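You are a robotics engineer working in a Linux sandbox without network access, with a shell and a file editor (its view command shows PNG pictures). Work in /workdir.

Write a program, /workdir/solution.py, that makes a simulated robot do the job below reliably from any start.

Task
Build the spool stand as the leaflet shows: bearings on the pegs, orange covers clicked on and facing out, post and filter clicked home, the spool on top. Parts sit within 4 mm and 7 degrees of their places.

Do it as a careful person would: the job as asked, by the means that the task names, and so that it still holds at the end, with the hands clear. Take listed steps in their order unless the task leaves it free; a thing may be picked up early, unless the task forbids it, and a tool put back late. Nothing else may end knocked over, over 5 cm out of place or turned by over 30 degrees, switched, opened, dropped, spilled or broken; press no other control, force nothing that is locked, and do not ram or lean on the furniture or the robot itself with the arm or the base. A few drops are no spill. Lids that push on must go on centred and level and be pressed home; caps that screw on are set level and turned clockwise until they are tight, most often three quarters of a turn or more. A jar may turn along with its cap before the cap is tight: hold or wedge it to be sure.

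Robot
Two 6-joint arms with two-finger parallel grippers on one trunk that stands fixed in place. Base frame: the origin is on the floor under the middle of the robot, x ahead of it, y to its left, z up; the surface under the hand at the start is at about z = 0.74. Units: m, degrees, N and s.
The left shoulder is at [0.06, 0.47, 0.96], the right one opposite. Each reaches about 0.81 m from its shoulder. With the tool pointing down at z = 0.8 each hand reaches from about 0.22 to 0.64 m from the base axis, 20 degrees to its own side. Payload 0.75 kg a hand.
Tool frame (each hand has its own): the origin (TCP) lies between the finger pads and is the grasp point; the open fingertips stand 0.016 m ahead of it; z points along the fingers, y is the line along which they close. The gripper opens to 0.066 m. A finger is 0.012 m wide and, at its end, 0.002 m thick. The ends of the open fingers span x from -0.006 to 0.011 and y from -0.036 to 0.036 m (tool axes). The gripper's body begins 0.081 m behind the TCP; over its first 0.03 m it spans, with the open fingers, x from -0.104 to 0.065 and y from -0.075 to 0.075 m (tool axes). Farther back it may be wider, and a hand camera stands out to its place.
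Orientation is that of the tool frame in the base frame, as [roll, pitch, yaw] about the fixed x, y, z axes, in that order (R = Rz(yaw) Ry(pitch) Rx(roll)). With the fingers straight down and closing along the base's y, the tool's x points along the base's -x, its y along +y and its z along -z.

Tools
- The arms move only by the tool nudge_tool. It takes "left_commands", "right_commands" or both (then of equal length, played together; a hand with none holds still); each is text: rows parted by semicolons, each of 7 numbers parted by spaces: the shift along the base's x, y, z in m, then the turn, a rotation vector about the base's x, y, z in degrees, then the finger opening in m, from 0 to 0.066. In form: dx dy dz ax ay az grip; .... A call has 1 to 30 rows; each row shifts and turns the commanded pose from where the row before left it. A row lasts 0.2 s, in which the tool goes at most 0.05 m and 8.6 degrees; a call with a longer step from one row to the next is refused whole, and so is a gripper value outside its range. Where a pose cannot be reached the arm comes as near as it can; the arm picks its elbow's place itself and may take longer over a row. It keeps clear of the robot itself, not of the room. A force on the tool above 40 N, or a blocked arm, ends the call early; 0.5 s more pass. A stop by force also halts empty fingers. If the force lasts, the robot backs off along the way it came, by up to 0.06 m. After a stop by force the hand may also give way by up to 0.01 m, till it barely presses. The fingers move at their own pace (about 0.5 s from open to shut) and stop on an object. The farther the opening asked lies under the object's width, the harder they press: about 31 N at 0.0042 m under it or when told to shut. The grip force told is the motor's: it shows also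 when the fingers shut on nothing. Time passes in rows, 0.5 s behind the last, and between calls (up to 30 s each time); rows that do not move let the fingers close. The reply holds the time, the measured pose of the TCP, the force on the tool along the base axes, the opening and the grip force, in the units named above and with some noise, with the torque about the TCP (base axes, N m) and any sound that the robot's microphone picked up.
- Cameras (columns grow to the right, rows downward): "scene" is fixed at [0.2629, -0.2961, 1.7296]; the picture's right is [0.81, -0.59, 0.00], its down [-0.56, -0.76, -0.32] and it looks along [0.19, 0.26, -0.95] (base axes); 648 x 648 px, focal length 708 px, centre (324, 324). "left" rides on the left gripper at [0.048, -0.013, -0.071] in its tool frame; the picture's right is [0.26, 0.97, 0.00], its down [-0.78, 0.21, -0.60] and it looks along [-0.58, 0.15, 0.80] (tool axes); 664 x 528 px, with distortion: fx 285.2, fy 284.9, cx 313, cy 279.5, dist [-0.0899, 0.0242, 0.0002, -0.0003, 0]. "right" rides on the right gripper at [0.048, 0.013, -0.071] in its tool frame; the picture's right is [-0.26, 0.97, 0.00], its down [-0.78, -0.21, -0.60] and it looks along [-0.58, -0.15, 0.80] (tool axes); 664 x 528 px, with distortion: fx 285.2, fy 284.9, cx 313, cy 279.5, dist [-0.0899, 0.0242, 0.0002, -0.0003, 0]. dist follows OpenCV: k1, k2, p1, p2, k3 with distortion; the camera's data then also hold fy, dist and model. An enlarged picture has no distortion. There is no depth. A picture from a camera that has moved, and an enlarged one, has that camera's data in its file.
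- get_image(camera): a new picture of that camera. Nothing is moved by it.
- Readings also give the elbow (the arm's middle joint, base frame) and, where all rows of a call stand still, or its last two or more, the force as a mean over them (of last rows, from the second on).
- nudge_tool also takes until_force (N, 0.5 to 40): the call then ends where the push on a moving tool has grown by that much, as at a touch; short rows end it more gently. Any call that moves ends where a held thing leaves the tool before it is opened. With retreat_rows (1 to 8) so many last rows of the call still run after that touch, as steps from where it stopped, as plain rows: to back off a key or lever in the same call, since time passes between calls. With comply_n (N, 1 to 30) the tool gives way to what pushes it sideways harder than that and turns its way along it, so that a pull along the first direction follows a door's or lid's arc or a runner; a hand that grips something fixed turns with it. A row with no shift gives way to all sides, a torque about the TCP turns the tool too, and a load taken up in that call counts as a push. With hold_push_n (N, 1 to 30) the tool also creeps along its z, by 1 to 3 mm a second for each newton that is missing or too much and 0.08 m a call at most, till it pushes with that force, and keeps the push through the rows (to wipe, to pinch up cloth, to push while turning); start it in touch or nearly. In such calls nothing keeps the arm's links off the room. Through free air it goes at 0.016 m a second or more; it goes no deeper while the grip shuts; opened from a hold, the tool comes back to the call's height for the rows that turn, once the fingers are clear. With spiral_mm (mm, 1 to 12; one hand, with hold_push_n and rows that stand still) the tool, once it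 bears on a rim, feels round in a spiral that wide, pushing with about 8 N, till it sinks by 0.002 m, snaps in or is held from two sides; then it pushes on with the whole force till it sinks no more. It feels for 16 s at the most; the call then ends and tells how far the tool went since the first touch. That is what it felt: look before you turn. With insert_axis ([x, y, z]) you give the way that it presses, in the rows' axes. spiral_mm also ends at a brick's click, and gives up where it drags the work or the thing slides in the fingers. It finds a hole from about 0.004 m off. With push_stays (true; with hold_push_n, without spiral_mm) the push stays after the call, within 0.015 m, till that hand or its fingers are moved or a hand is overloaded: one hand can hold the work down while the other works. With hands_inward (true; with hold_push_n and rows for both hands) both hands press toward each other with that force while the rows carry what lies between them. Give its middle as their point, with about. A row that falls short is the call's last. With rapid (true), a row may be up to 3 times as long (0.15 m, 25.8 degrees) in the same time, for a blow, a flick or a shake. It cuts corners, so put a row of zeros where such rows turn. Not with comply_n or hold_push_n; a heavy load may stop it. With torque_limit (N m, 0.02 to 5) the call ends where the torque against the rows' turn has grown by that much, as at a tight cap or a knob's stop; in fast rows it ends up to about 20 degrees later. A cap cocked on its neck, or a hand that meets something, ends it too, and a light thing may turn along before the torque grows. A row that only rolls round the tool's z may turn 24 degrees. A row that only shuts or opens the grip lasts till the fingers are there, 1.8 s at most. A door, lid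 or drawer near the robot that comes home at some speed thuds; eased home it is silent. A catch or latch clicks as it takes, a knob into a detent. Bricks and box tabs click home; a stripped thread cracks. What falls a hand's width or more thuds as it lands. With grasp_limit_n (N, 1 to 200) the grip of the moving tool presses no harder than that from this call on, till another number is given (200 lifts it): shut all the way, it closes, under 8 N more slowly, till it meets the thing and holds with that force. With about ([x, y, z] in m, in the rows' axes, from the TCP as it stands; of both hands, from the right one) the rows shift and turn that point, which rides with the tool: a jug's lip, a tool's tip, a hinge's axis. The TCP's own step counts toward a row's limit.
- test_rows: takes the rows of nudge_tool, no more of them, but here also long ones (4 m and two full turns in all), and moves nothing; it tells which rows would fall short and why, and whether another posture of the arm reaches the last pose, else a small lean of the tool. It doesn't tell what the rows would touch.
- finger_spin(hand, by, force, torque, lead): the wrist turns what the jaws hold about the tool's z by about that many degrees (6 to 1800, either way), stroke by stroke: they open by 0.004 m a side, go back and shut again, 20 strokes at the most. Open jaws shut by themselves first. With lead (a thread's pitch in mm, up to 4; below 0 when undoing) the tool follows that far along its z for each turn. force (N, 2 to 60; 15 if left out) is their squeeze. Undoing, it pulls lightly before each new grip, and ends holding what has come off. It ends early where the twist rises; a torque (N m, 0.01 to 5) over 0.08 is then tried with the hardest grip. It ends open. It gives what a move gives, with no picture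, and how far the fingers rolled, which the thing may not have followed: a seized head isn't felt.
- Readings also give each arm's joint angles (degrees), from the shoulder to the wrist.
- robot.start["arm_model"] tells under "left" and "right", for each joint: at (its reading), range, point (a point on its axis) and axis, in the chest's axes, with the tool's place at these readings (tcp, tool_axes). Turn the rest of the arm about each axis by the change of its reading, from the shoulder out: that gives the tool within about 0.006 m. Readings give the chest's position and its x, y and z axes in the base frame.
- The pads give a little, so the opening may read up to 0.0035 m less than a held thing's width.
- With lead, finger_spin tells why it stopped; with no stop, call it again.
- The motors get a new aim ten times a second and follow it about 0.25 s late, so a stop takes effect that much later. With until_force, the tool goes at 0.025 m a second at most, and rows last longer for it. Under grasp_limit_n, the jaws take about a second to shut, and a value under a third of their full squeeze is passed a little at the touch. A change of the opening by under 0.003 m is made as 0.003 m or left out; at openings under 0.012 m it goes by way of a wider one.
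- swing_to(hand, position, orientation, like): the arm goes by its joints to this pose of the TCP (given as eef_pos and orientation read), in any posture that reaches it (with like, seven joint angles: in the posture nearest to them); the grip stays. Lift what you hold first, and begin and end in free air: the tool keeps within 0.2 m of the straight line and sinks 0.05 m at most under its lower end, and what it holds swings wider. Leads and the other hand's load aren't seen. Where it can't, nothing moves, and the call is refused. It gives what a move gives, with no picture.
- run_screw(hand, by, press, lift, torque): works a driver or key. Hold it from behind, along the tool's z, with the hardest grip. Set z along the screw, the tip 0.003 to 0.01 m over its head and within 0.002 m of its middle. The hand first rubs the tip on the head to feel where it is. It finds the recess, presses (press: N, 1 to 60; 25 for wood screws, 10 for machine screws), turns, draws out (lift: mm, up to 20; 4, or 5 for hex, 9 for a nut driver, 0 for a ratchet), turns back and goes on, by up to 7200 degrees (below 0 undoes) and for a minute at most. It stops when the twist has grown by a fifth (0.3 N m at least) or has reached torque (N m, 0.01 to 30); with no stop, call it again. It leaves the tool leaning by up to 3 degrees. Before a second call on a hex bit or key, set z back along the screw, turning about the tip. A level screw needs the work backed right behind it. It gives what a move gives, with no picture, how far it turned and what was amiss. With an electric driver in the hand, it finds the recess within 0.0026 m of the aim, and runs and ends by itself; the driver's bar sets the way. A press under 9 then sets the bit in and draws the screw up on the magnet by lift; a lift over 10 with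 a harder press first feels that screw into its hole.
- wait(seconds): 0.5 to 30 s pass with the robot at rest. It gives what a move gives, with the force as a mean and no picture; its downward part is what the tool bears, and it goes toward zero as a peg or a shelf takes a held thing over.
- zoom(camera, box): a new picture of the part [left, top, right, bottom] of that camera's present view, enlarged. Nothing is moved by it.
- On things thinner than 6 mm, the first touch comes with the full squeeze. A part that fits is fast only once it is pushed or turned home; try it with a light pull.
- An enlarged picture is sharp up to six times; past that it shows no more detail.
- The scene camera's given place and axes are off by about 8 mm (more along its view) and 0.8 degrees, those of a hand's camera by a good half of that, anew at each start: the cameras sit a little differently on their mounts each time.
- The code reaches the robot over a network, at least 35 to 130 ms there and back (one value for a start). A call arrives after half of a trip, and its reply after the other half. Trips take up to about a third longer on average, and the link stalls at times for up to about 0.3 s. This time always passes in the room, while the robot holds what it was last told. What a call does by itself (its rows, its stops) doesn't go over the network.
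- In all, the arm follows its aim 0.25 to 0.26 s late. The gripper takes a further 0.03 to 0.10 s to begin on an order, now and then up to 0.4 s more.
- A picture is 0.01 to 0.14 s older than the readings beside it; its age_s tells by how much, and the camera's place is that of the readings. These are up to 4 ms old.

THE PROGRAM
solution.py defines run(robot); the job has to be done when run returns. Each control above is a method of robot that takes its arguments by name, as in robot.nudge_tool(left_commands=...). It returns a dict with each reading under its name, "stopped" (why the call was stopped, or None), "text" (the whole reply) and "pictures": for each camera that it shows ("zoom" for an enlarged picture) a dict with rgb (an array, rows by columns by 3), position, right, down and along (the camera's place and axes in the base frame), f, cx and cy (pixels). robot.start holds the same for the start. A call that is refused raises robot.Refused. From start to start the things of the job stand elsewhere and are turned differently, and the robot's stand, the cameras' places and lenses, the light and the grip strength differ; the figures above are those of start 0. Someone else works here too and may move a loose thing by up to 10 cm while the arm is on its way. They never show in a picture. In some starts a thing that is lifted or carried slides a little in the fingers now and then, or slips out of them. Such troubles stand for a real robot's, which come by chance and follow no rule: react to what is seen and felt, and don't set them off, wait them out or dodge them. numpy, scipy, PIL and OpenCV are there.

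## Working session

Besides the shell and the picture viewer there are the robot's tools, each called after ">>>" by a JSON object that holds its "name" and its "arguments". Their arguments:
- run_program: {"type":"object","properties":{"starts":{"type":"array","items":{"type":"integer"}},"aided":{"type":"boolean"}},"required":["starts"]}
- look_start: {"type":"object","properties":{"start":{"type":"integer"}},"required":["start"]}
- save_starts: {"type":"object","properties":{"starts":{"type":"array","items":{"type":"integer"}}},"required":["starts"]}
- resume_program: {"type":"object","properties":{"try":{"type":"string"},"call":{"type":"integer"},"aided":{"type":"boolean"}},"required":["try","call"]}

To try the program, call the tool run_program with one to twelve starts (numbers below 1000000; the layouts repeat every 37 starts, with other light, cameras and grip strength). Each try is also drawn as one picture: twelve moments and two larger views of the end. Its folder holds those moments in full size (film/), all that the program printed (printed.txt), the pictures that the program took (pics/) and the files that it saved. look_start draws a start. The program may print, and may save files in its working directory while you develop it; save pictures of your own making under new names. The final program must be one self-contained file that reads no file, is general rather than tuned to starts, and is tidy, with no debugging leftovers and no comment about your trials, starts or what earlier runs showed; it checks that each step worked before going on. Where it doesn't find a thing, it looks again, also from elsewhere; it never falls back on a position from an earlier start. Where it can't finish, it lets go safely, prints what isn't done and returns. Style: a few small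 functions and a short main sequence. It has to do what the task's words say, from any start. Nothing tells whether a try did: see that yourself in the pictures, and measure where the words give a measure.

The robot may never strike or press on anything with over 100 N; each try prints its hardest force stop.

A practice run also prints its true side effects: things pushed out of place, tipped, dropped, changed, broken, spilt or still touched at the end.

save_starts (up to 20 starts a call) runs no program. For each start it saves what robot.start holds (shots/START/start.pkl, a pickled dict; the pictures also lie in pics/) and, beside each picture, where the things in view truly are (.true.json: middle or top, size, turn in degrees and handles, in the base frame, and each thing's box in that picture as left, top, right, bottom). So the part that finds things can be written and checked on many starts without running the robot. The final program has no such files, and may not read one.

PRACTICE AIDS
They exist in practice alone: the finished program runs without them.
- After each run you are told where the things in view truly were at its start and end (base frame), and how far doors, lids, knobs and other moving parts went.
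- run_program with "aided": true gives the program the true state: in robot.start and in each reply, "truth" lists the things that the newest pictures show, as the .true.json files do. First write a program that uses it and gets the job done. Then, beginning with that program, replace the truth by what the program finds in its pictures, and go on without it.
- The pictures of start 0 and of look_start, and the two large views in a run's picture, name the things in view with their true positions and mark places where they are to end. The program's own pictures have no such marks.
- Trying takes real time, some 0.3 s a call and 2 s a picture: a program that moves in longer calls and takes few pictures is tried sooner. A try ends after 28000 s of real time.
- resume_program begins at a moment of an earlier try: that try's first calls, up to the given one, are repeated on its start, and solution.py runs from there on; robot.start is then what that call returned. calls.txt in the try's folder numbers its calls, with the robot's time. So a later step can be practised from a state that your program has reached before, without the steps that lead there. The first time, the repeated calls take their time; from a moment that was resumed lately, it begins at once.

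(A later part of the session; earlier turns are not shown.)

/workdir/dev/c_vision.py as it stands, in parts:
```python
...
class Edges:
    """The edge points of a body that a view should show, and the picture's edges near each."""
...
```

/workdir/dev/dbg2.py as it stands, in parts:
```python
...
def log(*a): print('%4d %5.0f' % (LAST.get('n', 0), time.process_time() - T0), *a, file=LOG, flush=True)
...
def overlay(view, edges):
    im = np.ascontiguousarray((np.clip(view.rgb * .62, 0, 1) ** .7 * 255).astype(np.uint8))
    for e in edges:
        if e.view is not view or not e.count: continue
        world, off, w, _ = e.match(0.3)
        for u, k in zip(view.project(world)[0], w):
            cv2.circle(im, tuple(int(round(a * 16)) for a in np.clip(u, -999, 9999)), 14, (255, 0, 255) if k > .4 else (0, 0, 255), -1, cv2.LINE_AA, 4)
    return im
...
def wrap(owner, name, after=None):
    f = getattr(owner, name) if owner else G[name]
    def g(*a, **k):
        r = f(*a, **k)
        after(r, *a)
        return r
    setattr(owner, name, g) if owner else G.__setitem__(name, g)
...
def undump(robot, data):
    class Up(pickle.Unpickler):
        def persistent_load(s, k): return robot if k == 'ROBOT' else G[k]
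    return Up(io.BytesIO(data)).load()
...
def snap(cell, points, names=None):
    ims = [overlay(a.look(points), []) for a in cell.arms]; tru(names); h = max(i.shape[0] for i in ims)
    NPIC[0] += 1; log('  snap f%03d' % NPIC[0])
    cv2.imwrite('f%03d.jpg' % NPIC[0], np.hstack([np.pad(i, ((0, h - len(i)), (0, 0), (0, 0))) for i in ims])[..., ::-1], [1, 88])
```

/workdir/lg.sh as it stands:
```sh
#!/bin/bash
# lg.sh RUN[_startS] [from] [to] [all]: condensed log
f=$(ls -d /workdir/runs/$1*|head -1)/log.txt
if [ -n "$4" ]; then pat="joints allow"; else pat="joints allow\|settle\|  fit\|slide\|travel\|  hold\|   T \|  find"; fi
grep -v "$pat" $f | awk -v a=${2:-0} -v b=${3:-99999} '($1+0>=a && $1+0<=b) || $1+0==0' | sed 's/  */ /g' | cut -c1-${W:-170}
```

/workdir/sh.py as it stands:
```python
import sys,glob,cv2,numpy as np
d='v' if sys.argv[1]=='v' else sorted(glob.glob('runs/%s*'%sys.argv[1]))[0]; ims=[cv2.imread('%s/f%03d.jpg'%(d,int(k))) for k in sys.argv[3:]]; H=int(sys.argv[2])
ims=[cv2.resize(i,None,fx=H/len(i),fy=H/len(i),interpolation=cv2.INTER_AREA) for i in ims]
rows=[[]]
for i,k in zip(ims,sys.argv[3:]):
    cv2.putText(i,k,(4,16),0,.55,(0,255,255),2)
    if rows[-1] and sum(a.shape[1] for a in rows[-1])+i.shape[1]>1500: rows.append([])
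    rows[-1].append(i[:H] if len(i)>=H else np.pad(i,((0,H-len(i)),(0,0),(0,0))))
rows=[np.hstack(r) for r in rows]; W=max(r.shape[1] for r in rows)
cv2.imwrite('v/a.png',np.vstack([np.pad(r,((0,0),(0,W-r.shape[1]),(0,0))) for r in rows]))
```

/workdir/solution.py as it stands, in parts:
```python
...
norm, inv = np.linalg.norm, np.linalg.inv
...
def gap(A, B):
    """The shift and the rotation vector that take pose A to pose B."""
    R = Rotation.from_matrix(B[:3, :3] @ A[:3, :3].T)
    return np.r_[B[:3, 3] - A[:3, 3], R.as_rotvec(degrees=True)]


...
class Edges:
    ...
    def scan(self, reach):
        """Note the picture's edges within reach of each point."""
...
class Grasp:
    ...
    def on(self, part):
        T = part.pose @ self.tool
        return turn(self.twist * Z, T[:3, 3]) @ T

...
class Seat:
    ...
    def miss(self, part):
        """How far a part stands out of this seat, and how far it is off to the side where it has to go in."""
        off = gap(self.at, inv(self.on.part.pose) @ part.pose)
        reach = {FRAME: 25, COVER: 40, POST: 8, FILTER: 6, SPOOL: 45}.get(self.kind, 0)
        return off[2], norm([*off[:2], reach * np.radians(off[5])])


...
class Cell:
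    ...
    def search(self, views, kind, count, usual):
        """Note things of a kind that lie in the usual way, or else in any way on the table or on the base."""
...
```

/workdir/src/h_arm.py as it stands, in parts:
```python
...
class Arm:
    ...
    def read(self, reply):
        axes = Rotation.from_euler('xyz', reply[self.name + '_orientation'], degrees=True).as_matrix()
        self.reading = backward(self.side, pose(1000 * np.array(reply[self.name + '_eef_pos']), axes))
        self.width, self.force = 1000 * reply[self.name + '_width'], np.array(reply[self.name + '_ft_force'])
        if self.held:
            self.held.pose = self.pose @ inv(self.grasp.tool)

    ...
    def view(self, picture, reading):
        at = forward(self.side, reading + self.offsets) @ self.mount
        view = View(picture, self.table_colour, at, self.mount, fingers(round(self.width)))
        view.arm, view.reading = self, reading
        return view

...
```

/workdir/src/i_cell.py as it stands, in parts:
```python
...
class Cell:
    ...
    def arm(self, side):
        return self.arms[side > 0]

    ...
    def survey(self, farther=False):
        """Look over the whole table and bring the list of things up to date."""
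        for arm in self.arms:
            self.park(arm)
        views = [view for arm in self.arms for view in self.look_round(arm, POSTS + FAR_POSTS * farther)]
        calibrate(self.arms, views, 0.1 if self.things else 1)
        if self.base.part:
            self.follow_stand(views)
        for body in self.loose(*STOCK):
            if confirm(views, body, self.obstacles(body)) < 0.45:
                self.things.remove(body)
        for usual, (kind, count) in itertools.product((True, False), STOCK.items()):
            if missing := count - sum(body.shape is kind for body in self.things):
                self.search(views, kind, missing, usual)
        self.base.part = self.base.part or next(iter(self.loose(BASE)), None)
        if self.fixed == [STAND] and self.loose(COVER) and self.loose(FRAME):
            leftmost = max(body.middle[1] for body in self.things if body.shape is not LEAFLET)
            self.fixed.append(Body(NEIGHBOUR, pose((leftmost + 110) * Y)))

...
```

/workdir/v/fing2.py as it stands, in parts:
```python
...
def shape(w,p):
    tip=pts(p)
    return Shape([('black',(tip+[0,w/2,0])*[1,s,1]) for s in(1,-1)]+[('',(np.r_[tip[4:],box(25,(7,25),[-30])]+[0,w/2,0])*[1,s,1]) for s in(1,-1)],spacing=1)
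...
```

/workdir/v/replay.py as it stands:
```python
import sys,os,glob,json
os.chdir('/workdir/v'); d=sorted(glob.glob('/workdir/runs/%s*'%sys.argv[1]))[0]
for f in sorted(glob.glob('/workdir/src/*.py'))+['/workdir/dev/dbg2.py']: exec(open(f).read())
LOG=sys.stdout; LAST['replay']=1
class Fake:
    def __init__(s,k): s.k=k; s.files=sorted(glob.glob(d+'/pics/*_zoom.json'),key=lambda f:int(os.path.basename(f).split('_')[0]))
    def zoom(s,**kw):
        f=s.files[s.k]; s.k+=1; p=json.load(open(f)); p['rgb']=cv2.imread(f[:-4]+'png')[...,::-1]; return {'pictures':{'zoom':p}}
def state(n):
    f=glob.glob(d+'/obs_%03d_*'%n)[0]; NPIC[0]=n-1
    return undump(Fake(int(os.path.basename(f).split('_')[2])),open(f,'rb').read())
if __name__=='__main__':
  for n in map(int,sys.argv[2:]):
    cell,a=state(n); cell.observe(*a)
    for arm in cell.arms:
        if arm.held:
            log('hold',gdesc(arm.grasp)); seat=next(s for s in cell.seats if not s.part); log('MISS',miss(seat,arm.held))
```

```bash
cd /workdir; ./lg.sh 025 | head -150
```

```text
 645 4 route bearing 4.9 -1 at [ 0. 0.8 13.6] z [ 0. 0.3 -1. ] y [-1. 0. 0.] w 22 tw 0 => at [13.5 -0. -2.4] z [-1. 0. 0.3] y [-0. -1. 0.] w 22 tw 0
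 658 4 grip left 0 20.7 F [-1.8 2.2 0.2]
 661 6 route bearing 4.0 -1 at [ 0.1 0.3 12.8] z [ 0. 0.3 -1. ] y [-1. -0. -0.] w 22 tw 0 => at [13.5 -0. -2.4] z [-1. 0. 0.3] y [-0. -1. 0.] w 22 tw 0
 673 8 grip right 0 20.7 F [-5.1 -6.3 2.9]
 674 8 grip left 34 33.7 F [10.6 -7.6 -5.6]
 677 8 route bearing 0.6 1 at [14.4 -0.1 -2.1] z [-1. -0. 0.2] y [ 0. -1. 0.] w 22 tw 0 => None
 684 12 MISS [-0.5 0.6 17.1 1.2 -0.5 0.3] tilt 92 91
 692 14 MISS [ 0.3 1. 14.1 1.1 -0.5 0.6] tilt 92 91
 696 15 MISS [-0.2 -0. 12.2 1.4 -0.7 1.2] tilt 92 90
 700 17 MISS [-0.2 -0. 12.2 2.2 -0.3 1. ] tilt 92 90
 702 17 grip right 30 29.7 F [-6.6 -4.2 -2. ]
 705 18 MISS [-0.2 -0.1 12.2 2.6 -0.1 0.9] tilt 95 92
 713 20 grip right 0 19.6 F [3.9 4.3 6.4]
 714 20 grip right 33.599999999999994 33.5 F [0.3 1.3 3.5]
 722 21 grip right 0 17.2 F [-7. -7.2 1.4]
 723 21 grip right 31.2 31.2 F [-6. -6.6 2.1]
 728 21 grip right 0 15.4 F [-3.6 -3.4 3.6]
 729 21 grip right 29.4 29.4 F [2.2 2. 3.7]
 735 22 grip right 0 14.3 F [ 4. 6.1 -2. ]
 736 22 grip right 28.3 28.3 F [-4. -3.3 -1.5]
 741 23 grip right 0 13.8 F [0.4 0.8 4.1]
 742 23 grip right 27.799999999999997 27.6 F [-0.5 -2.1 3.5]
 744 23 DONE 6 bearing
 744 26 route cover 5.5 -1 at [-38.6 0. 21. ] z [-0. 0. -1.] y [-0. -1. 0.] w 28 tw 0 => at [-3.6 22. 4.5] z [-0. -1. 0.] y [0. 0. 1.] w 9 tw 0
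 754 26 grip left 0 27.1 F [-1.6 0.1 0.1]
 757 27 route cover 4.2 -1 at [-38.3 0.1 20.7] z [ 0. -0. -1.] y [-0. -1. 0.] w 28 tw 0 => at [ 3.6 22. 4.5] z [-0. -1. 0.] y [ 0. 0. -1.] w 9 tw 0
 773 29 grip right 0 7.8 F [-2.8 -2.4 0.4]
 774 29 grip left 40 40.1 F [-10.4 7.5 0.8]
 777 30 route cover 0.7 1 at [ 2.9 21.6 4.5] z [-0. -1. -0.] y [-0. 0. -1.] w 9 tw 0 => None
 785 34 MISS [-2.7 -2.9 10.9 -7. -3. 0. ] tilt 85 92
 788 36 MISS [ 0.3 1.7 7. -0.1 0.4 0.2] tilt 92 92
 795 38 MISS [ 0.2 4.6 5. -1.3 0.5 0.2] tilt 92 93
 801 40 MISS [ 0.9 -0.3 7.6 1.4 -0.4 -0.3] tilt 93 91
 809 42 MISS [-0.2 -0.6 7. 1.2 -0.1 0. ] tilt 92 91
 817 44 MISS [-0.2 -0.4 7.1 0.7 -0.1 0.1] tilt 92 91
 825 45 MISS [-0.2 -0.4 7. 0.8 -0.1 0.1] tilt 92 91
 833 47 MISS [-0.2 -0.5 7. 1.1 -0.1 0.1] tilt 92 91
 837 49 MISS [-0.4 -0.3 6. 0.9 -0.1 0. ] tilt 92 91
 841 51 MISS [ 0.6 -0.3 4.9 1.2 0.1 0.4] tilt 93 91
 845 52 MISS [ 0. -0.4 2.8 2.6 0.6 0.6] tilt 94 91
 849 54 MISS [ 0. -0.6 1.9 -1.3 0.3 0.5] tilt 89 91
 853 56 MISS [ 0.3 -0.2 1.8 -0.6 0.1 0. ] tilt 91 91
 855 56 grip right 17 16.8 F [ 1.3 -0.3 -1. ]
 858 58 MISS [ 0.1 -0.8 1.9 -0.2 0.1 0.1] tilt 94 94
 869 60 grip right 0 23.4 F [ 0.2 0. -1.3]
 870 60 grip right 37.400000000000006 37.4 F [ 0. 0.8 -1.1]
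 879 61 grip right 0 19.5 F [4. 3.3 4.8]
 880 61 grip right 33.5 33.5 F [-2.7 -2.7 2.4]
 882 61 TROUBLE the cover has not snapped on < squeeze_cover < mount
 883 61 grip left 66 66.0 F [ 8. -2.9 4.2]
 884 61 grip left 66 66.0 F [ 7.2 -2.7 4.2]
 886 61 grip right 33.5 33.5 F [ 0.3 0.7 -6.8]
 887 61 grip right 33.5 33.5 F [ 0.7 0.4 -6.9]
 908 78 offsets [-0.7 0. -0.5 0.9 -0.2 1.5] [-2.2 -0.1 -0.3 4.1 0.4 1.9]
 908 149 SURVEY base[ 392. -140. 759.] spoo[ 477. -328. 818.] choc[ 476. -328. 750.] rack[499. 149. 747.] filt[ 405. -254. 754.] hold[ 307. -276. 748.] cove[ 354. -171. 7
 908 152 route cover 5.0 1 at [ 3.6 22. 4.5] z [-0. -1. 0.] y [ 0. 0. -1.] w 9 tw -15 => None
 919 152 grip right 0 27.3 F [1.4 0.6 1.8]
 919 152 TROUBLE the grip on the cover missed < take < pick
 920 152 grip left 66 66.0 F [ 1.2 -0.4 -5.6]
 921 152 grip left 66 66.0 F [ 0.4 0. -5.4]
 923 152 grip right 0 27.3 F [1.1 1.1 1.1]
 924 152 grip right 39.3 39.3 F [-4.1 -5. -0.2]
 961 188 offsets [-0.7 0. -0.5 0.9 -0.2 1.4] [-2.2 -0.2 -0.3 4.2 0.3 2. ]
 961 264 SURVEY base[ 387. -149. 758.] spoo[ 476. -327. 818.] choc[ 476. -328. 750.] rack[500. 149. 746.] filt[ 404. -253. 753.] cove[ 352. -174. 772.] hold[ 306. -273. 7
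 961 267 route cover 6.5 1 at [ 3.6 24. 4.5] z [-0. -1. 0.] y [ 0. 0. -1.] w 9 tw 15 => None
 973 268 grip right 0 25.7 F [ 1. 2.7 -1.9]
 973 268 TROUBLE the grip on the cover missed < take < pick
 974 268 grip left 66 66.0 F [7.2 0. 2.9]
 975 268 grip left 66 66.0 F [ 7.6 -1.6 3.7]
 977 268 grip right 0 25.6 F [ 0.1 3.1 -2.6]
 978 268 grip right 37.6 37.6 F [-1.4 -2.8 -2.4]
 999 285 offsets [-0.1 -0. -0.5 1.1 -0.2 1.3] [-2.3 -0.2 -0.3 4.8 0.2 2.3]
 999 344 SURVEY base[ 387. -149. 758.] rack[495. 143. 747.] cove[ 354. -177. 776.] hold[ 306. -273. 753.] choc[ 472. -323. 750.] spoo[ 472. -323. 816.] leaf[ 764. -111. 8
 999 347 route cover 4.6 1 at [ 3.6 22. 4.5] z [-0. -1. 0.] y [ 0. 0. -1.] w 9 tw 15 => None
1008 348 grip right 0 25.5 F [-1.2 -0.5 -0.8]
1008 348 TROUBLE the grip on the cover missed < take < pick
1009 348 grip left 66 66.0 F [ 6.6 -1.9 2.5]
1010 348 grip left 66 66.0 F [ 7.7 -1.4 1.7]
1012 348 grip right 0 25.4 F [-0.7 0.1 -0.5]
1013 348 grip right 37.4 37.4 F [ 4.9 4.7 -0.4]
1050 384 offsets [-0.2 0. -0.5 0.8 -0.2 1.3] [-2.3 -0.2 -0.3 4.6 0.4 2.4]
1050 464 SURVEY base[ 381. -158. 762.] rack[498. 146. 747.] hold[ 306. -273. 753.] choc[ 472. -323. 750.] spoo[ 471. -326. 818.] filt[ 401. -252. 754.] leaf[ 774. -113. 8
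1050 464 TROUBLE there is no way to pick up a cover < choose < fetch
1051 464 grip left 66 66.0 F [ 5.2 -0.8 0.8]
1052 464 grip left 66 66.0 F [ 6. -1.8 1.7]
1054 464 grip right 66 66.0 F [7.9 2.3 2.5]
1055 464 grip right 66 66.0 F [7.7 2.1 2.1]
1076 478 offsets [-0.2 0. -0.5 0.6 -0.2 1.4] [-2.3 -0.2 -0.3 4.7 0.5 2.5]
1076 515 SURVEY base[ 381. -162. 758.] rack[498. 148. 747.] hold[ 306. -273. 753.] choc[ 472. -323. 750.] spoo[ 470. -326. 818.] leaf[ 770. -114. 873.] filt[ 400. -252. 7
1076 518 route cover 5.4 1 at [-3.6 24. 4.5] z [-0. -1. 0.] y [0. 0. 1.] w 9 tw 15 => None
1087 518 grip right 0 25.7 F [-3.4 -2.5 -3.7]
1087 518 TROUBLE the grip on the cover missed < take < pick
1088 518 grip left 66 66.0 F [ 0.1 -0.9 -6.1]
1089 518 grip left 66 66.0 F [ 0.6 -0.5 -4.8]
1091 518 grip right 0 25.7 F [-4.2 -1.3 -2.4]
1092 518 grip right 37.7 37.7 F [-2.6 -2.2 -2.7]
1129 553 offsets [-0.2 -0.3 -0.5 1.6 -0.2 1.2] [-2.4 -0.1 -0.3 4.4 0.5 2.5]
1129 681 SURVEY base[ 381. -169. 762.] rack[492. 143. 752.] hold[ 306. -273. 753.] choc[ 472. -323. 750.] spoo[ 472. -328. 818.] filt[ 403. -254. 752.]
1129 681 TROUBLE there is no way to pick up a cover < choose < fetch
1130 681 grip left 66 66.0 F [ 5.1 -1. 0.3]
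1131 681 grip left 66 66.0 F [ 5.5 -1.4 0.5]
1133 681 grip right 66 65.7 F [8.6 2.8 1.6]
1134 681 grip right 66 65.7 F [9.2 2.1 2.4]
1155 697 offsets [-0.2 -0.3 -0.5 1.5 -0.2 1.3] [-2.4 -0.2 -0.3 4.8 0.5 2.5]
1155 739 SURVEY base[ 379. -167. 761.] rack[491. 142. 752.] hold[ 306. -273. 753.] choc[ 472. -323. 750.] spoo[ 470. -327. 817.] filt[ 400. -252. 752.] cove[ 350. -196. 7
1155 740 route cover 7.4 1 at [-0.4 24.4 4.5] z [ 0.3 -1. 0. ] y [ 0. 0. -1.] w 9 tw -15 => None
1169 741 grip right 0 26.8 F [-0.5 0.3 2.7]
1169 741 TROUBLE the grip on the cover missed < take < pick
```

```bash
cd /workdir; W=210 ./lg.sh 025 777 882 all | grep -v "   T\| T \(small\|guide\|dust\|post\|bearing rack\|spool\|leaflet\|red\)" | head -90
```

```text
 777 30 fit f029 cov 0.90 cov[-0.9 -0. -0.1 0. -0.4 0.4]
 777 30 hold right at [ 2.9 21.6 4.5] z [-0. -1. -0.] y [-0. 0. -1.] w 9 tw 0
 777 30 route cover 0.7 1 at [ 2.9 21.6 4.5] z [-0. -1. -0.] y [-0. 0. -1.] w 9 tw 0 => None
 779 30 travel right [ 366.4 -169.5 861.4] miss [-2.4 -0.6 -4.3 0.2 -0.3 -0.2] q [47. 28. 90. -5. 71. 61.]
 780 31 fit f030 bas 0.65 fra 0.70 fra 0.45 bea 0.80 bea 0.63 cov 0.81 bea 0.57 bea 0.53 cov 0.96 bas[-1.8 1.2 0. -0. 0. -1.6] fra[-0.1 0.1 -0.2 2.3 -0.4 0.6] fra[-0.5 -0. -0.2 5.1 2.1 0.8] cov[-0.1 -0. 1.2 0.9
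 781 31 travel left [447.6 153.2 962.2] miss [-1. 0.1 1.3 0.5 -0.3 0.2] q [ 16. 37. 103. 103. 89. 38.]
 782 31 slide right [ 364.4 -171.1 813.9] miss [-0.6 0.5 -0.2 0.1 -0.1 0.2] F [0.4 1.8 3.9]
 783 32 fit f031 bas 0.72 fra 0.64 fra 0.72 bea 0.33 bea 0.00 cov 0.81 bea 0.47 bea 0.58 fra[ 0.2 0. 0.5 1.5 0. -0.5] fra[-0.2 0.6 0.8 5.2 0.4 -0.8] bea[-0. -0. 2.8 0.1 -0. -0. ] bea[-0. -0. 1.6 0.2 -0.1 -0. ] 
 785 34 fit f032 bas 0.56 fra 0.73 fra 0.83 bea 0.67 bea 0.62 cov 0.82 bea 0.68 cov 0.77 bea 0.55 fin 0.77 fra[-0.2 0.4 -0.1 2.4 2.5 1. ] bea[-0. -0.1 -1.1 -0. -0. 0. ] cov[ 0.2 -1.1 5.9 -0.8 -0.2 0.2]
 785 34 MISS [-2.7 -2.9 10.9 -7. -3. 0. ] tilt 85 92
 786 34 slide right [ 366.5 -171. 816.5] miss [ 0.2 0.3 -0.1 -0.1 -0.2 0.2] F [ 9.7 9. -0.2]
 786 34 settle right True miss [ 0.3 0.3 -0.1 -0.1 -0.2 0.2] F [ 9.7 9. -0.2]
 788 36 fit f033 bas 0.57 fra 0.80 fra 0.83 bea 0.39 bea 0.58 cov 0.84 bea 0.70 cov 0.85 bea 0.55 fin 0.91 cov[-0.2 -0.8 -1.5 -0.7 -0.1 0.1]
 788 36 MISS [ 0.3 1.7 7. -0.1 0.4 0.2] tilt 92 92
 793 36 settle right True miss [0. 0.2 0.5 0.4 0. 0.1] F [ 2.8 4.2 -0.2]
 795 38 fit f034 bas 0.55 fra 0.79 fra 0.85 bea 0.53 bea 0.55 cov 0.84 bea 0.73 cov 0.75 bea 0.55 fin 0.92 fra[ 0. 0. -0.1 0.9 -0.1 -0.1] bea[ 0.1 -0. 1.8 -0. -0.1 0. ] cov[-0.1 -0.1 -3.8 -0.2 -0.2 -0.1]
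 795 38 MISS [ 0.2 4.6 5. -1.3 0.5 0.2] tilt 92 93
 796 38 slide right [ 366. -172.2 810.7] miss [ 1.3 -0.5 0.5 -0.1 0.1 -0.1] F [ 9.1 9.9 -0.6]
 799 38 settle right True miss [ 0.8 0.1 0.2 0. 0.1 -0.2] F [ 2.9 3.3 -0.5]
 801 40 fit f035 bas 0.48 fra 0.82 fra 0.82 bea 0.29 bea 0.55 cov 0.84 bea 0.74 cov 0.74 bea 0.55 fin 0.92 fra[ 0.1 0.2 0.3 -1.8 0.3 -0.2] bea[ 0.1 -0. 1.2 0. -0.1 -0. ]
 801 40 MISS [ 0.9 -0.3 7.6 1.4 -0.4 -0.3] tilt 93 91
 807 40 settle right False miss [-0.4 -1.5 -0.5 0.9 -0.3 -0.1] F [1.8 0.9 0.2]
 809 42 fit f036 bas 0.50 fra 0.82 fra 0.79 bea 0.06 bea 0.50 cov 0.83 bea 0.83 cov 0.73 bea 0.55 fin 0.92
 809 42 MISS [-0.2 -0.6 7. 1.2 -0.1 0. ] tilt 92 91
 815 42 settle right False miss [-0.5 -1.5 -0.6 1.2 -0.2 -0.1] F [ 1. -0.3 0.2]
 817 44 fit f037 bas 0.53 fra 0.81 fra 0.80 bea 0.12 bea 0.50 cov 0.84 bea 0.77 cov 0.71 bea 0.55 fin 0.92
 817 44 MISS [-0.2 -0.4 7.1 0.7 -0.1 0.1] tilt 92 91
 823 44 settle right False miss [-0.5 -1.5 -0.4 0.7 -0.3 -0.1] F [ 2.1 -0.8 0.4]
 825 45 fit f038 bas 0.52 fra 0.82 fra 0.79 bea 0.12 bea 0.50 cov 0.84 bea 0.81 cov 0.71 bea 0.55 fin 0.92
 825 45 MISS [-0.2 -0.4 7. 0.8 -0.1 0.1] tilt 92 91
 831 45 settle right False miss [-0.5 -1.4 -0.4 0.8 -0.2 -0.1] F [ 1. -0.1 0.5]
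 833 47 fit f039 bas 0.52 fra 0.82 fra 0.79 bea 0.12 bea 0.50 cov 0.84 bea 0.79 cov 0.72 bea 0.55 fin 0.92
 833 47 MISS [-0.2 -0.5 7. 1.1 -0.1 0.1] tilt 92 91
 835 47 settle right False miss [-0.6 -1.2 -0.8 1.4 -0.2 -0.1] F [-1. -1.3 1.1]
 837 49 fit f040 bas 0.57 fra 0.82 fra 0.80 bea 0.12 bea 0.50 cov 0.84 bea 0.76 cov 0.72 bea 0.55 fin 0.92
 837 49 MISS [-0.4 -0.3 6. 0.9 -0.1 0. ] tilt 92 91
 839 49 settle right False miss [ 0.3 -1.7 -0.1 1.1 -0.5 0.1] F [0.4 0.1 0.1]
 841 51 fit f041 bas 0.58 fra 0.82 fra 0.76 bea 0.11 bea 0.50 cov 0.83 bea 0.78 cov 0.73 bea 0.55 fin 0.92
 841 51 MISS [ 0.6 -0.3 4.9 1.2 0.1 0.4] tilt 93 91
 843 51 settle right False miss [ 0.1 0.3 -0.5 1.5 -1. 0.2] F [1.9 0.4 0.1]
 845 52 fit f042 bas 0.57 fra 0.82 fra 0.72 bea 0.07 bea 0.50 cov 0.84 bea 0.71 cov 0.67 bea 0.58 fin 0.92
 845 52 MISS [ 0. -0.4 2.8 2.6 0.6 0.6] tilt 94 91
 847 52 settle right True miss [ 0.4 -0.9 0.2 0.4 -0.1 0.1] F [ 3.6 2.5 -0.5]
 849 54 fit f043 bas 0.58 fra 0.78 fra 0.82 bea 0.20 bea 0.55 cov 0.84 bea 0.75 cov 0.52 bea 0.58 fin 0.91 cov[-0.1 -0.4 0.5 1.7 -0.2 -0.6]
 849 54 MISS [ 0. -0.6 1.9 -1.3 0.3 0.5] tilt 89 91
 851 54 settle right False miss [ 0.5 -2.6 -0.3 -0.4 0.4 0.1] F [-0.5 -3.9 0.1]
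 853 56 fit f044 bas 0.57 fra 0.79 fra 0.82 bea 0.12 bea 0.55 cov 0.84 bea 0.75 cov 0.54 bea 0.58 fin 0.91 cov[-0.1 -0.3 0.2 1.2 -0.1 -0.6]
 853 56 MISS [ 0.3 -0.2 1.8 -0.6 0.1 0. ] tilt 91 91
 854 56 slide right [ 369.1 -164.7 811.8] miss [ 0.1 0.1 -0.3 0.2 -0. 0.2] F [4.6 2.4 0. ]
 855 56 grip right 17 16.8 F [ 1.3 -0.3 -1. ]
 856 56 slide right [ 370.5 -165.7 856.3] miss [-1.3 4.3 -0.3 0.6 -0. -0.2] F [ 0.3 0.2 -6.7]
 858 58 fit f045 bas 0.60 fra 0.75 fra 0.79 bea 0.20 bea 0.64 cov 0.79 bea 0.52 bea 0.48 cov 0.81 fin 0.88 fra[-0.2 -3.1 1.4 2.5 -0.1 0.1] bea[-0. 0. 1.8 0.1 0.3 0. ]
 858 58 MISS [ 0.1 -0.8 1.9 -0.2 0.1 0.1] tilt 94 94
 859 58 travel left [ 290. 400. 1040.] miss [ 0.1 -1.3 -0.8 0. 0.4 0.4] q [ 18. -24. 118. -1. 84. 18.]
 860 58 travel right [ 329.8 -152.9 844.5] miss [ 0.7 1.2 0.4 0.2 -0.2 0.2] q [ 48. 21. 105. 3. 51. 56.]
 861 59 fit f046 bas 0.72 fra 0.59 fra 0.88 bea 0.67 cov 0.80 bea 0.70 bea 0.75 cov 0.86 fra[-0. 1.7 -0.1 -0.5 0.1 1.3]
 862 59 slide right [ 329.5 -150.8 821.6] miss [ 0.2 -1.2 0.6 0.1 0.2 -0.2] F [1.6 1.4 5. ]
 863 60 fit f047 bas 0.93 fra 0.73 fra 0.93 bea 0.58 cov 0.83 bea 0.76 bea 0.79 cov 0.77 fra[ 0.1 1. 0.2 -0.3 0.2 -1. ]
 864 60 slide right [ 329.5 -150.1 812.4] miss [-0.3 0.4 -0.3 -0.3 -0. -0.1] F [-5.1 -7.3 2.7]
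 865 60 slide right [ 329.6 -149.6 801.4] miss [-0.1 0.4 -0.9 0. -0.1 0. ] F [1. 1.1 4.3]
 868 60 settle right False miss [ 0.3 0.3 -1.2 0. -0.2 -0. ] F [ 2.2 2.1 -1.6]
 869 60 grip right 0 23.4 F [ 0.2 0. -1.3]
 870 60 grip right 37.400000000000006 37.4 F [ 0. 0.8 -1.1]
 871 60 slide right [ 330.3 -150.1 811.4] miss [-0.2 0.1 0.4 0.1 -0.2 0.1] F [ 1.4 0.2 -8. ]
 872 60 slide right [ 329.6 -152.2 851.7] miss [-1.1 -0.2 -0.2 0. 0.3 -0.1] F [ 1.5 2.3 -7.8]
 873 60 travel right [ 408.1 -165.6 847.1] miss [ 1.9 0.2 0.1 0.1 -0.2 -0.4] q [40. 28. 91. 2. 58. 49.]
 874 60 fit f048 bas 0.86 fra 0.72 fra 0.91 bea 0.21 cov 0.72 bea 0.64 bea 0.68 cov 0.68 bas[-0.8 0. -0. -0. -0. -0.1] fra[-0.6 -0.5 0.3 -2. 0.5 -0.3] fra[-0.1 0.1 -0. -2.6 -0.2 -0. ] cov[-0. -0.1 1.3 -2.5 -1. 
 875 61 slide right [ 408.2 -163.9 823.8] miss [-2.4 0.4 0.5 -0.2 -0.1 0.4] F [-6.8 -7.6 2.2]
 876 61 fit f049 bas 0.89 fra 0.53 fra 0.89 bea 0.74 bea 0.52 cov 0.62 fra[ 0.2 -0.2 0.3 -4.1 0.2 0. ] cov[-0. -0. -1.1 -0.8 0.3 -0.2]
 877 61 slide right [ 408.1 -164.2 812.8] miss [-0.5 0.7 -0.2 0.2 0.2 -0.1] F [-8.3 -7.6 2.7]
 878 61 slide right [ 408. -164.3 801.8] miss [-0.2 -0.1 0.6 -0.1 0. 0.1] F [2.2 1.1 4.7]
 878 61 settle right True miss [-0.2 -0.1 0.6 -0.1 0. 0.1] F [2.2 1.1 4.7]
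 879 61 grip right 0 19.5 F [4. 3.3 4.8]
 880 61 grip right 33.5 33.5 F [-2.7 -2.7 2.4]
 881 61 slide right [ 406.6 -164. 811.4] miss [ 0.8 0.5 0.3 0. -0.1 0.1] F [ 5.1 5.4 -6.5]
 882 61 slide right [ 407.9 -163.2 851.7] miss [-1.3 -0.5 -0.6 -0. 0.2 0.4] F [ 0.6 0.6 -6.1]
 882 61 TROUBLE the cover has not snapped on < squeeze_cover < mount
 882 61 T stand base [ 386. -138. 756.] 80.0 0 [0.74, 0.773]
 882 61 T roller frame [ 360. -154. 779.] -10.0 93 [0.754, 0.803]
 882 61 T ball bearing [ 328. -105. 789.] 170.0 89 [0.774, 0.803]
 882 61 T ball bearing [ 320. -149. 789.] -19.0 87 [0.774, 0.803]
 882 61 T roller frame [ 367. -113. 779.] 170.0 93 [0.754, 0.803]
 882 61 T ball bearing [ 399. -163. 789.] -7.0 90 [0.773, 0.804]
 882 61 T ball bearing [ 406. -120. 789.] -23.0 93 [0.776, 0.802]
 882 61 T frame cover [ 369. -103. 788.] 170.0 93 [0.774, 0.803]
 882 61 T frame cover [ 350. -170. 769.] -12.0 90 [0.755, 0.783]
```

```bash
cd /workdir && python3 sh.py 025 330 34 45 47 48 49
```

```text
(no output)
```

View /workdir/v/a.png

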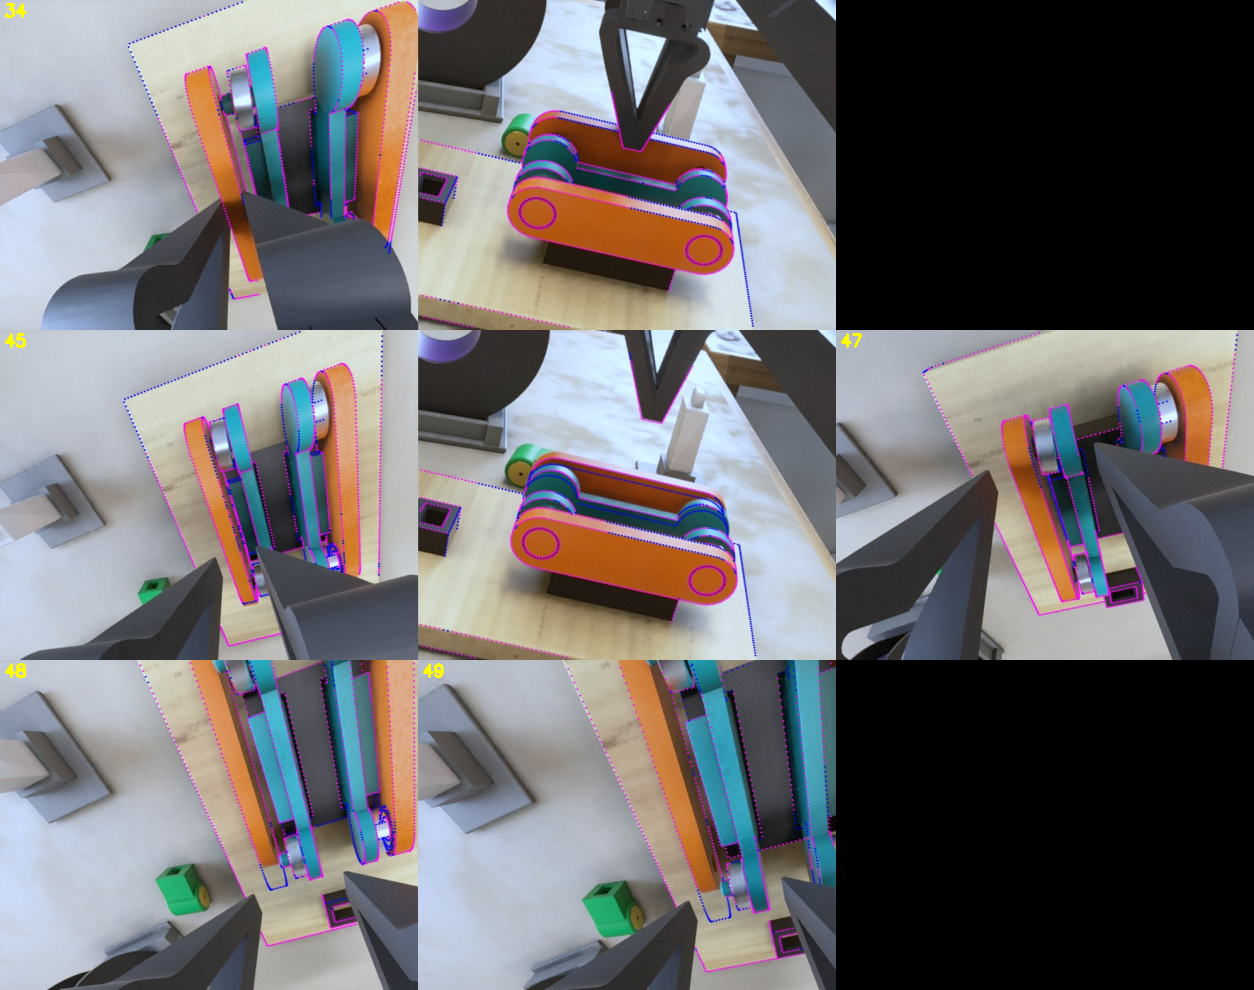

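```bash
cd /workdir && export OMP_NUM_THREADS=1 OPENBLAS_NUM_THREADS=1; grep "  find" runs/025_start11/log.txt | head -24 | cut -c1-200; ls runs/025_start11/sur_*; cat > v/resur.py <<'E'
# resur.py RUN k : replay the k-th survey of a run
import sys
sys.argv, args = sys.argv[:2], sys.argv[2:]
exec(open('/workdir/v/replay.py').read().replace("__name__=='__main__'", 'False'))
def survey_state(k):
    f = sorted(glob.glob(d + '/sur_*'), key=lambda f: int(f.split('_')[-1][:-4]))[k]
    fake = Fake(int(os.path.basename(f).split('_')[1])); cell, reads = undump(fake, open(f, 'rb').read())
    views = [cell.arm(s).view(fake.zoom()['pictures']['zoom'], r) for s, r in reads]
    return cell, views
wrap(None, 'confirm', lambda r, views, body, *a: sys._getframe(2).f_code.co_name in ('survey', 'follow_stand') and log('confirm', body.shape.name, '%.2f' % r, body.middle))
def redo(k):
    cell, views = survey_state(k); cell.park = lambda arm: None
    cell.look_round = lambda arm, posts: [v for v in views if v.arm is arm]
    cell.survey(); return cell, views
if args and args[0].isdigit():
    for k in args:
        cell, views = redo(int(k))
        for n, v in enumerate(views): cv2.imwrite('f%03d.jpg' % n, overlay(v, [Edges(v, b, cell.things).scan(2) for b in cell.things if Edges(v, b, cell.things).count])[..., ::-1])
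E
python3 v/resur.py 025 0 2>&1 | cut -c1-250
```

```text
 908    85   find base 1 0.43[ 392. -140.  759.] 0.09[ 688. -294.  764.] 0.09[ 686. -238.  757.]
 908    91   find leaflet 1 0.39[ 774. -109.  874.] 0.24[1007. -212.  873.]
 908    92   find cover 1 0.21[ 215. -659.  744.]
 908   103   find post in its holder 1 0.39[ 307. -276.  778.] 0.30[ 688. -154.  779.] 0.25[ 710. -293.  777.] 0.22[ 691. -190.  776.] 0.21[ 724. -216.  777.] 0.20[ 776. -327.  776.]
 908   113   find leaflet 2 0.39[ 764. -112.  878.] 0.34[ 775. -103.  869.] 0.33[ 736. -168.  892.] 0.24[1007. -212.  873.] 0.22[607. 173. 886.]
 908   120   find cover 6 0.60[ 354. -171.  772.] 0.27[ 215. -659.  744.] 0.26[ 216. -646.  759.]
 908   149   find post 4 0.35[ 673. -215.  772.] 0.32[ 672. -233.  773.] 0.27[ 704. -251.  748.] 0.27[ 692. -220.  759.] 0.26[ 684. -239.  763.] 0.26[ 286. -278.  766.]
 961   203   find base 1 0.48[ 387. -149.  758.] 0.21[ 351. -139.  764.] 0.18[ 381. -175.  754.] 0.15[ 478. -663.  752.] 0.14[ 585. -662.  756.] 0.14[ 425. -153.  764.]
 961   218   find leaflet 1 0.39[ 772. -110.  877.] 0.29[ 823. -119.  874.] 0.25[2618. -189.  860.] 0.23[987. -93. 872.] 0.22[999. -56. 873.] 0.22[793.  59. 878.]
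 961   238   find post in its holder 1 0.44[ 306. -273.  780.] 0.27[754.  94. 777.] 0.21[ 720. -216.  780.] 0.18[ 730. -264.  775.] 0.18[ 705. -225.  776.] 0.17[ 729. -235.  778.]
 961   264   find leaflet 2 0.43[ 758. -106.  889.] 0.39[ 772. -110.  877.] 0.29[ 823. -119.  874.] 0.25[2618. -189.  860.] 0.23[987. -93. 872.] 0.22[999. -56. 873.]
 999   293   find base 1 0.39[ 381. -151.  762.] 0.17[ 385. -181.  766.] 0.16[ 349. -152.  757.] 0.12[ 409. -161.  754.] 0.09[ 681. -235.  755.] 0.09[ 464. -642.  768.]
 999   296   find spool 1 0.43[ 472. -323.  816.] 0.09[ 487. -352.  817.]
 999   301   find leaflet 1 0.36[ 773. -109.  872.] 0.29[ 946. -194.  867.] 0.27[2419. -122.  858.] 0.22[2046.   25.  869.]
 999   302   find filter 1 0.31[ 396. -247.  755.]
 999   311   find post in its holder 1 0.33[ 309. -267.  781.] 0.21[ 357. -244.  782.] 0.21[ 694. -265.  780.] 0.20[ 715. -269.  775.] 0.19[ 707. -218.  778.] 0.16[ 728. -213.  778.]
 999   322   find leaflet 2 0.42[ 764. -111.  879.] 0.40[ 753. -103.  890.] 0.35[ 728. -166.  893.] 0.29[ 946. -194.  867.] 0.27[2419. -122.  858.] 0.22[2046.   25.  869.]
 999   327   find filter 6 0.41[ 399. -246.  758.]
 999   344   find post 4 0.20[ 216. -547.  748.] 0.16[ 299. -102.  762.] 0.12[ 419. -571.  751.] 0.10[294. -85. 765.]
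1050   398   find leaflet 1 0.40[ 774. -113.  871.] 0.25[808.  17. 871.] 0.20[868.  30. 874.] 0.19[1609.    9.  873.]
1050   400   find cover 1
1050   412   find post in its holder 1
1050   419   find cover 6 0.23[ 217. -634.  769.]
1050   464   find post 4 0.39[861. 370. 744.] 0.37[661. 372. 741.] 0.23[488. 361. 755.] 0.22[508. 373. 743.] 0.21[ 214. -540.  766.] 0.21[ 581. -620.  745.]
runs/025_start11/sur_104_999.pkl
runs/025_start11/sur_115_1050.pkl
runs/025_start11/sur_131_1076.pkl
runs/025_start11/sur_142_1129.pkl
runs/025_start11/sur_158_1155.pkl
runs/025_start11/sur_74_908.pkl
runs/025_start11/sur_85_961.pkl
   0     9 offsets [-0.6  0.  -0.5  2.6 -0.3  1.6] [-2.2 -0.2 -0.3  4.1  0.4  1.9]
   0     9 confirm base 0.00 [ 393.9 -139.6  756.3]
   0    13   find base 1 0.13[ 767. -465.  769.] 0.11[ 454. -379.  737.] 0.09[ 846. -304.  760.] 0.09[ 612. -122.  771.] 0.09[ 693. -135.  759.] 0.07[ 599. -202.  757.]
   0    13 confirm spool 0.01 [ 477.6 -328.3  819. ]
   0    14 confirm leaflet 0.08 [ 781.1 -111.3  875. ]
   0    14 confirm rack 0.04 [501.8 148.9 746.1]
   0    14 confirm cover 0.00 [ 362.6 -163.1  789.7]
   0    14 confirm filter 0.00 [ 408.  -256.4  750.3]
   0    14 confirm post 0.00 [ 307.8 -276.2  778.9]
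   0    15   find spool 1 0.28[ 266. -351.  814.]
   0    16   find leaflet 1 0.30[1864. -124.  873.] 0.21[ 876. -300.  872.]
   0    19   find rack 1 0.17[482. 305. 754.] 0.13[316. 192. 746.] 0.11[813. 167. 748.] 0.10[523. -20. 749.]
   0    20   find cover 1 0.14[ 593. -169.  749.] 0.06[ 814. -289.  746.] 0.06[600. -69. 744.] 0.05[678. -42. 747.]
   0    21   find filter 1 0.15[ 403. -516.  751.] 0.12[ 643. -252.  752.]
   0    26   find post in its holder 1 0.17[ 674. -282.  774.] 0.16[ 412. -262.  777.] 0.13[ 805. -483.  776.] 0.13[ 210. -322.  777.] 0.12[ 742. -210.  780.]
   0    30   find spool 6 0.28[ 266. -351.  814.] 0.14[ 255. -348.  827.] 0.14[ 517. -590.  838.]
   0    33   find leaflet 2 0.30[1864. -124.  873.] 0.26[2504. -273.  887.] 0.23[1379. -331.  885.] 0.22[1290. -194.  884.] 0.21[ 876. -300.  872.] 0.08[545. 155. 887.]
   0    39   find rack 2 0.23[475. 296. 767.] 0.17[482. 305. 754.] 0.13[316. 192. 746.] 0.13[316. 184. 762.] 0.13[787. 157. 762.] 0.11[813. 167. 748.]
   0    47   find cover 6 0.24[312.  58. 766.] 0.23[ 594. -160.  755.] 0.23[ 582. -157.  765.] 0.18[329.  64. 752.] 0.16[ 632. -180.  766.] 0.15[ 615. -167.  773.]
   0    50   find filter 6 0.15[ 403. -516.  751.] 0.15[ 613. -236.  775.] 0.14[ 399. -505.  767.] 0.14[ 631. -246.  759.] 0.08[ 830. -181.  769.] 0.07[ 844. -201.  765.]
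   0    69   find post 4 0.29[ 360. -308.  763.] 0.26[ 218. -325.  751.] 0.24[ 217. -325.  766.] 0.22[ 711. -182.  767.] 0.20[ 790. -499.  748.] 0.20[ 363. -319.  749.]
   0    69 SURVEY base[ 391. -137.  758.] choc[ 476. -328.  750.] hold[ 307. -276.  748.]
Traceback (most recent call last):
  File "/workdir/v/resur.py", line 17, in <module>
    cell, views = redo(int(k))
                  ~~~~^^^^^^^^
  File "/workdir/v/resur.py", line 14, in redo
    cell.survey(); return cell, views
    ~~~~~~~~~~~^^
  File "<string>", line 55, in g
  File "<string>", line 73, in after_survey
  File "<string>", line 99, in save
KeyError: 'n'
```

```bash
cd /workdir && ls runs/025_start11/pics | wc -l; ls runs/025_start11/pics | sort -n | grep json | sed -n '1,5p;70,100p' | tr '\n' ' '; grep -c zoom runs/025_start11/calls.txt; sed -n '645,648p;884,912p' runs/025_start11/calls.txt | cut -c1-120
```

```text
340
714_zoom.json 717_zoom.json 721_zoom.json 725_zoom.json 730_zoom.json 931_zoom.json 932_zoom.json 935_zoom.json 937_zoom.json 948_zoom.json 950_zoom.json 967_zoom.json 969_zoom.json 971_zoom.json 973_zoom.json 976_zoom.json 978_zoom.json 980_zoom.json 982_zoom.json 985_zoom.json 988_zoom.json 990_zoom.json 1005_zoom.json 1007_zoom.json 1009_zoom.json 1011_zoom.json 1013_zoom.json 1015_zoom.json 1017_zoom.json 1019_zoom.json 1022_zoom.json 1024_zoom.json 1026_zoom.json 1028_zoom.json 1030_zoom.json 1032_zoom.json 365
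645 1090.7 s zoom
646 1097.8 s nudge_tool
647 1102.2 s nudge_tool
648 1102.3 s zoom
884 1464.3 s nudge_tool
885 1466.3 s nudge_tool
886 1467.5 s nudge_tool
887 1468.7 s nudge_tool
888 1470.3 s nudge_tool
889 1472.0 s nudge_tool
890 1475.7 s nudge_tool
891 1478.7 s nudge_tool
892 1478.8 s zoom
893 1481.3 s nudge_tool
894 1481.4 s zoom
895 1484.3 s nudge_tool
896 1484.4 s zoom
897 1486.4 s nudge_tool
898 1486.5 s zoom
899 1488.2 s nudge_tool
900 1491.4 s nudge_tool
901 1491.5 s zoom
902 1493.9 s nudge_tool
903 1494.0 s zoom
904 1496.9 s nudge_tool
905 1497.0 s zoom
906 1499.0 s nudge_tool
907 1499.2 s zoom
908 1500.8 s nudge_tool
909 1534.8 s nudge_tool
910 1534.9 s zoom
911 1536.7 s nudge_tool
912 1537.9 s nudge_tool
```

```bash
cd /workdir && export OMP_NUM_THREADS=1 OPENBLAS_NUM_THREADS=1; python3 - <<'E'
p='v/replay.py'; s=open(p).read()
s=s.replace("class Fake:\n    def __init__(s,k): s.k=k;","import re\nLAST['n']=0; m=re.search(r'STATE_N=(\\d+)',open(d+'/solution.py').read()); OFF=int(bool(m) and open(d+'/calls.txt').read().split('\\n')[int(m[1])-1].endswith('zoom'))\nclass Fake:\n    def __init__(s,k): s.k=k+OFF;")
s=s.replace("log('MISS',miss(seat,arm.held))","log('MISS',gap(seat.at, inv(seat.on.part.pose) @ arm.held.pose))")
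open(p,'w').write(s)
E
python3 v/resur.py 025 0 2>&1 | cut -c1-250 | head -12;  python3 sh.py v 370 0 1 2 3 4 5 6 7
```

```text
   0     9 offsets [-0.7  0.  -0.5  0.9 -0.2  1.5] [-2.2 -0.1 -0.3  4.1  0.4  1.9]
   0     9 confirm base 0.44 [ 392.5 -139.5  759. ]
   0    13   find base 1 0.43[ 392. -140.  759.] 0.09[ 688. -294.  764.] 0.09[ 686. -238.  757.]
   0    14 confirm spool 0.45 [ 476.8 -327.9  817.8]
   0    14 confirm leaflet 0.41 [ 775.3 -109.3  873.3]
   0    14 confirm rack 0.73 [499.2 148.9 747.1]
   0    14 confirm cover 0.28 [ 364.9 -170.7  795.9]
   0    14 confirm filter 0.52 [ 404.6 -253.8  753.7]
   0    14 confirm post 0.35 [ 308.6 -272.4  780.8]
   0    18   find leaflet 1 0.39[ 774. -109.  874.] 0.24[1007. -212.  873.]
   0    18   find cover 1 0.21[ 215. -659.  744.]
   0    24   find post in its holder 1 0.39[ 307. -276.  778.] 0.30[ 688. -154.  779.] 0.25[ 710. -293.  777.] 0.22[ 691. -190.  776.] 0.21[ 724. -216.  777.] 0.20[ 776. -327.  776.][ WARN:0@0.006] global loadsave.cpp:275 findDecoder imread_('v/f000.jpg'): can't open/read file: check file path/integrity
[ WARN:0@0.006] global loadsave.cpp:275 findDecoder imread_('v/f001.jpg'): can't open/read file: check file path/integrity
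[ WARN:0@0.006] global loadsave.cpp:275 findDecoder imread_('v/f002.jpg'): can't open/read file: check file path/integrity
[ WARN:0@0.006] global loadsave.cpp:275 findDecoder imread_('v/f003.jpg'): can't open/read file: check file path/integrity
[ WARN:0@0.006] global loadsave.cpp:275 findDecoder imread_('v/f004.jpg'): can't open/read file: check file path/integrity
[ WARN:0@0.006] global loadsave.cpp:275 findDecoder imread_('v/f005.jpg'): can't open/read file: check file path/integrity
[ WARN:0@0.006] global loadsave.cpp:275 findDecoder imread_('v/f006.jpg'): can't open/read file: check file path/integrity
[ WARN:0@0.006] global loadsave.cpp:275 findDecoder imread_('v/f007.jpg'): can't open/read file: check file path/integrity
Traceback (most recent call last):
  File "/workdir/sh.py", line 3, in <module>
    ims=[cv2.resize(i,None,fx=H/len(i),fy=H/len(i),interpolation=cv2.INTER_AREA) for i in ims]
                                ~~~^^^
TypeError: object of type 'NoneType' has no len()
```

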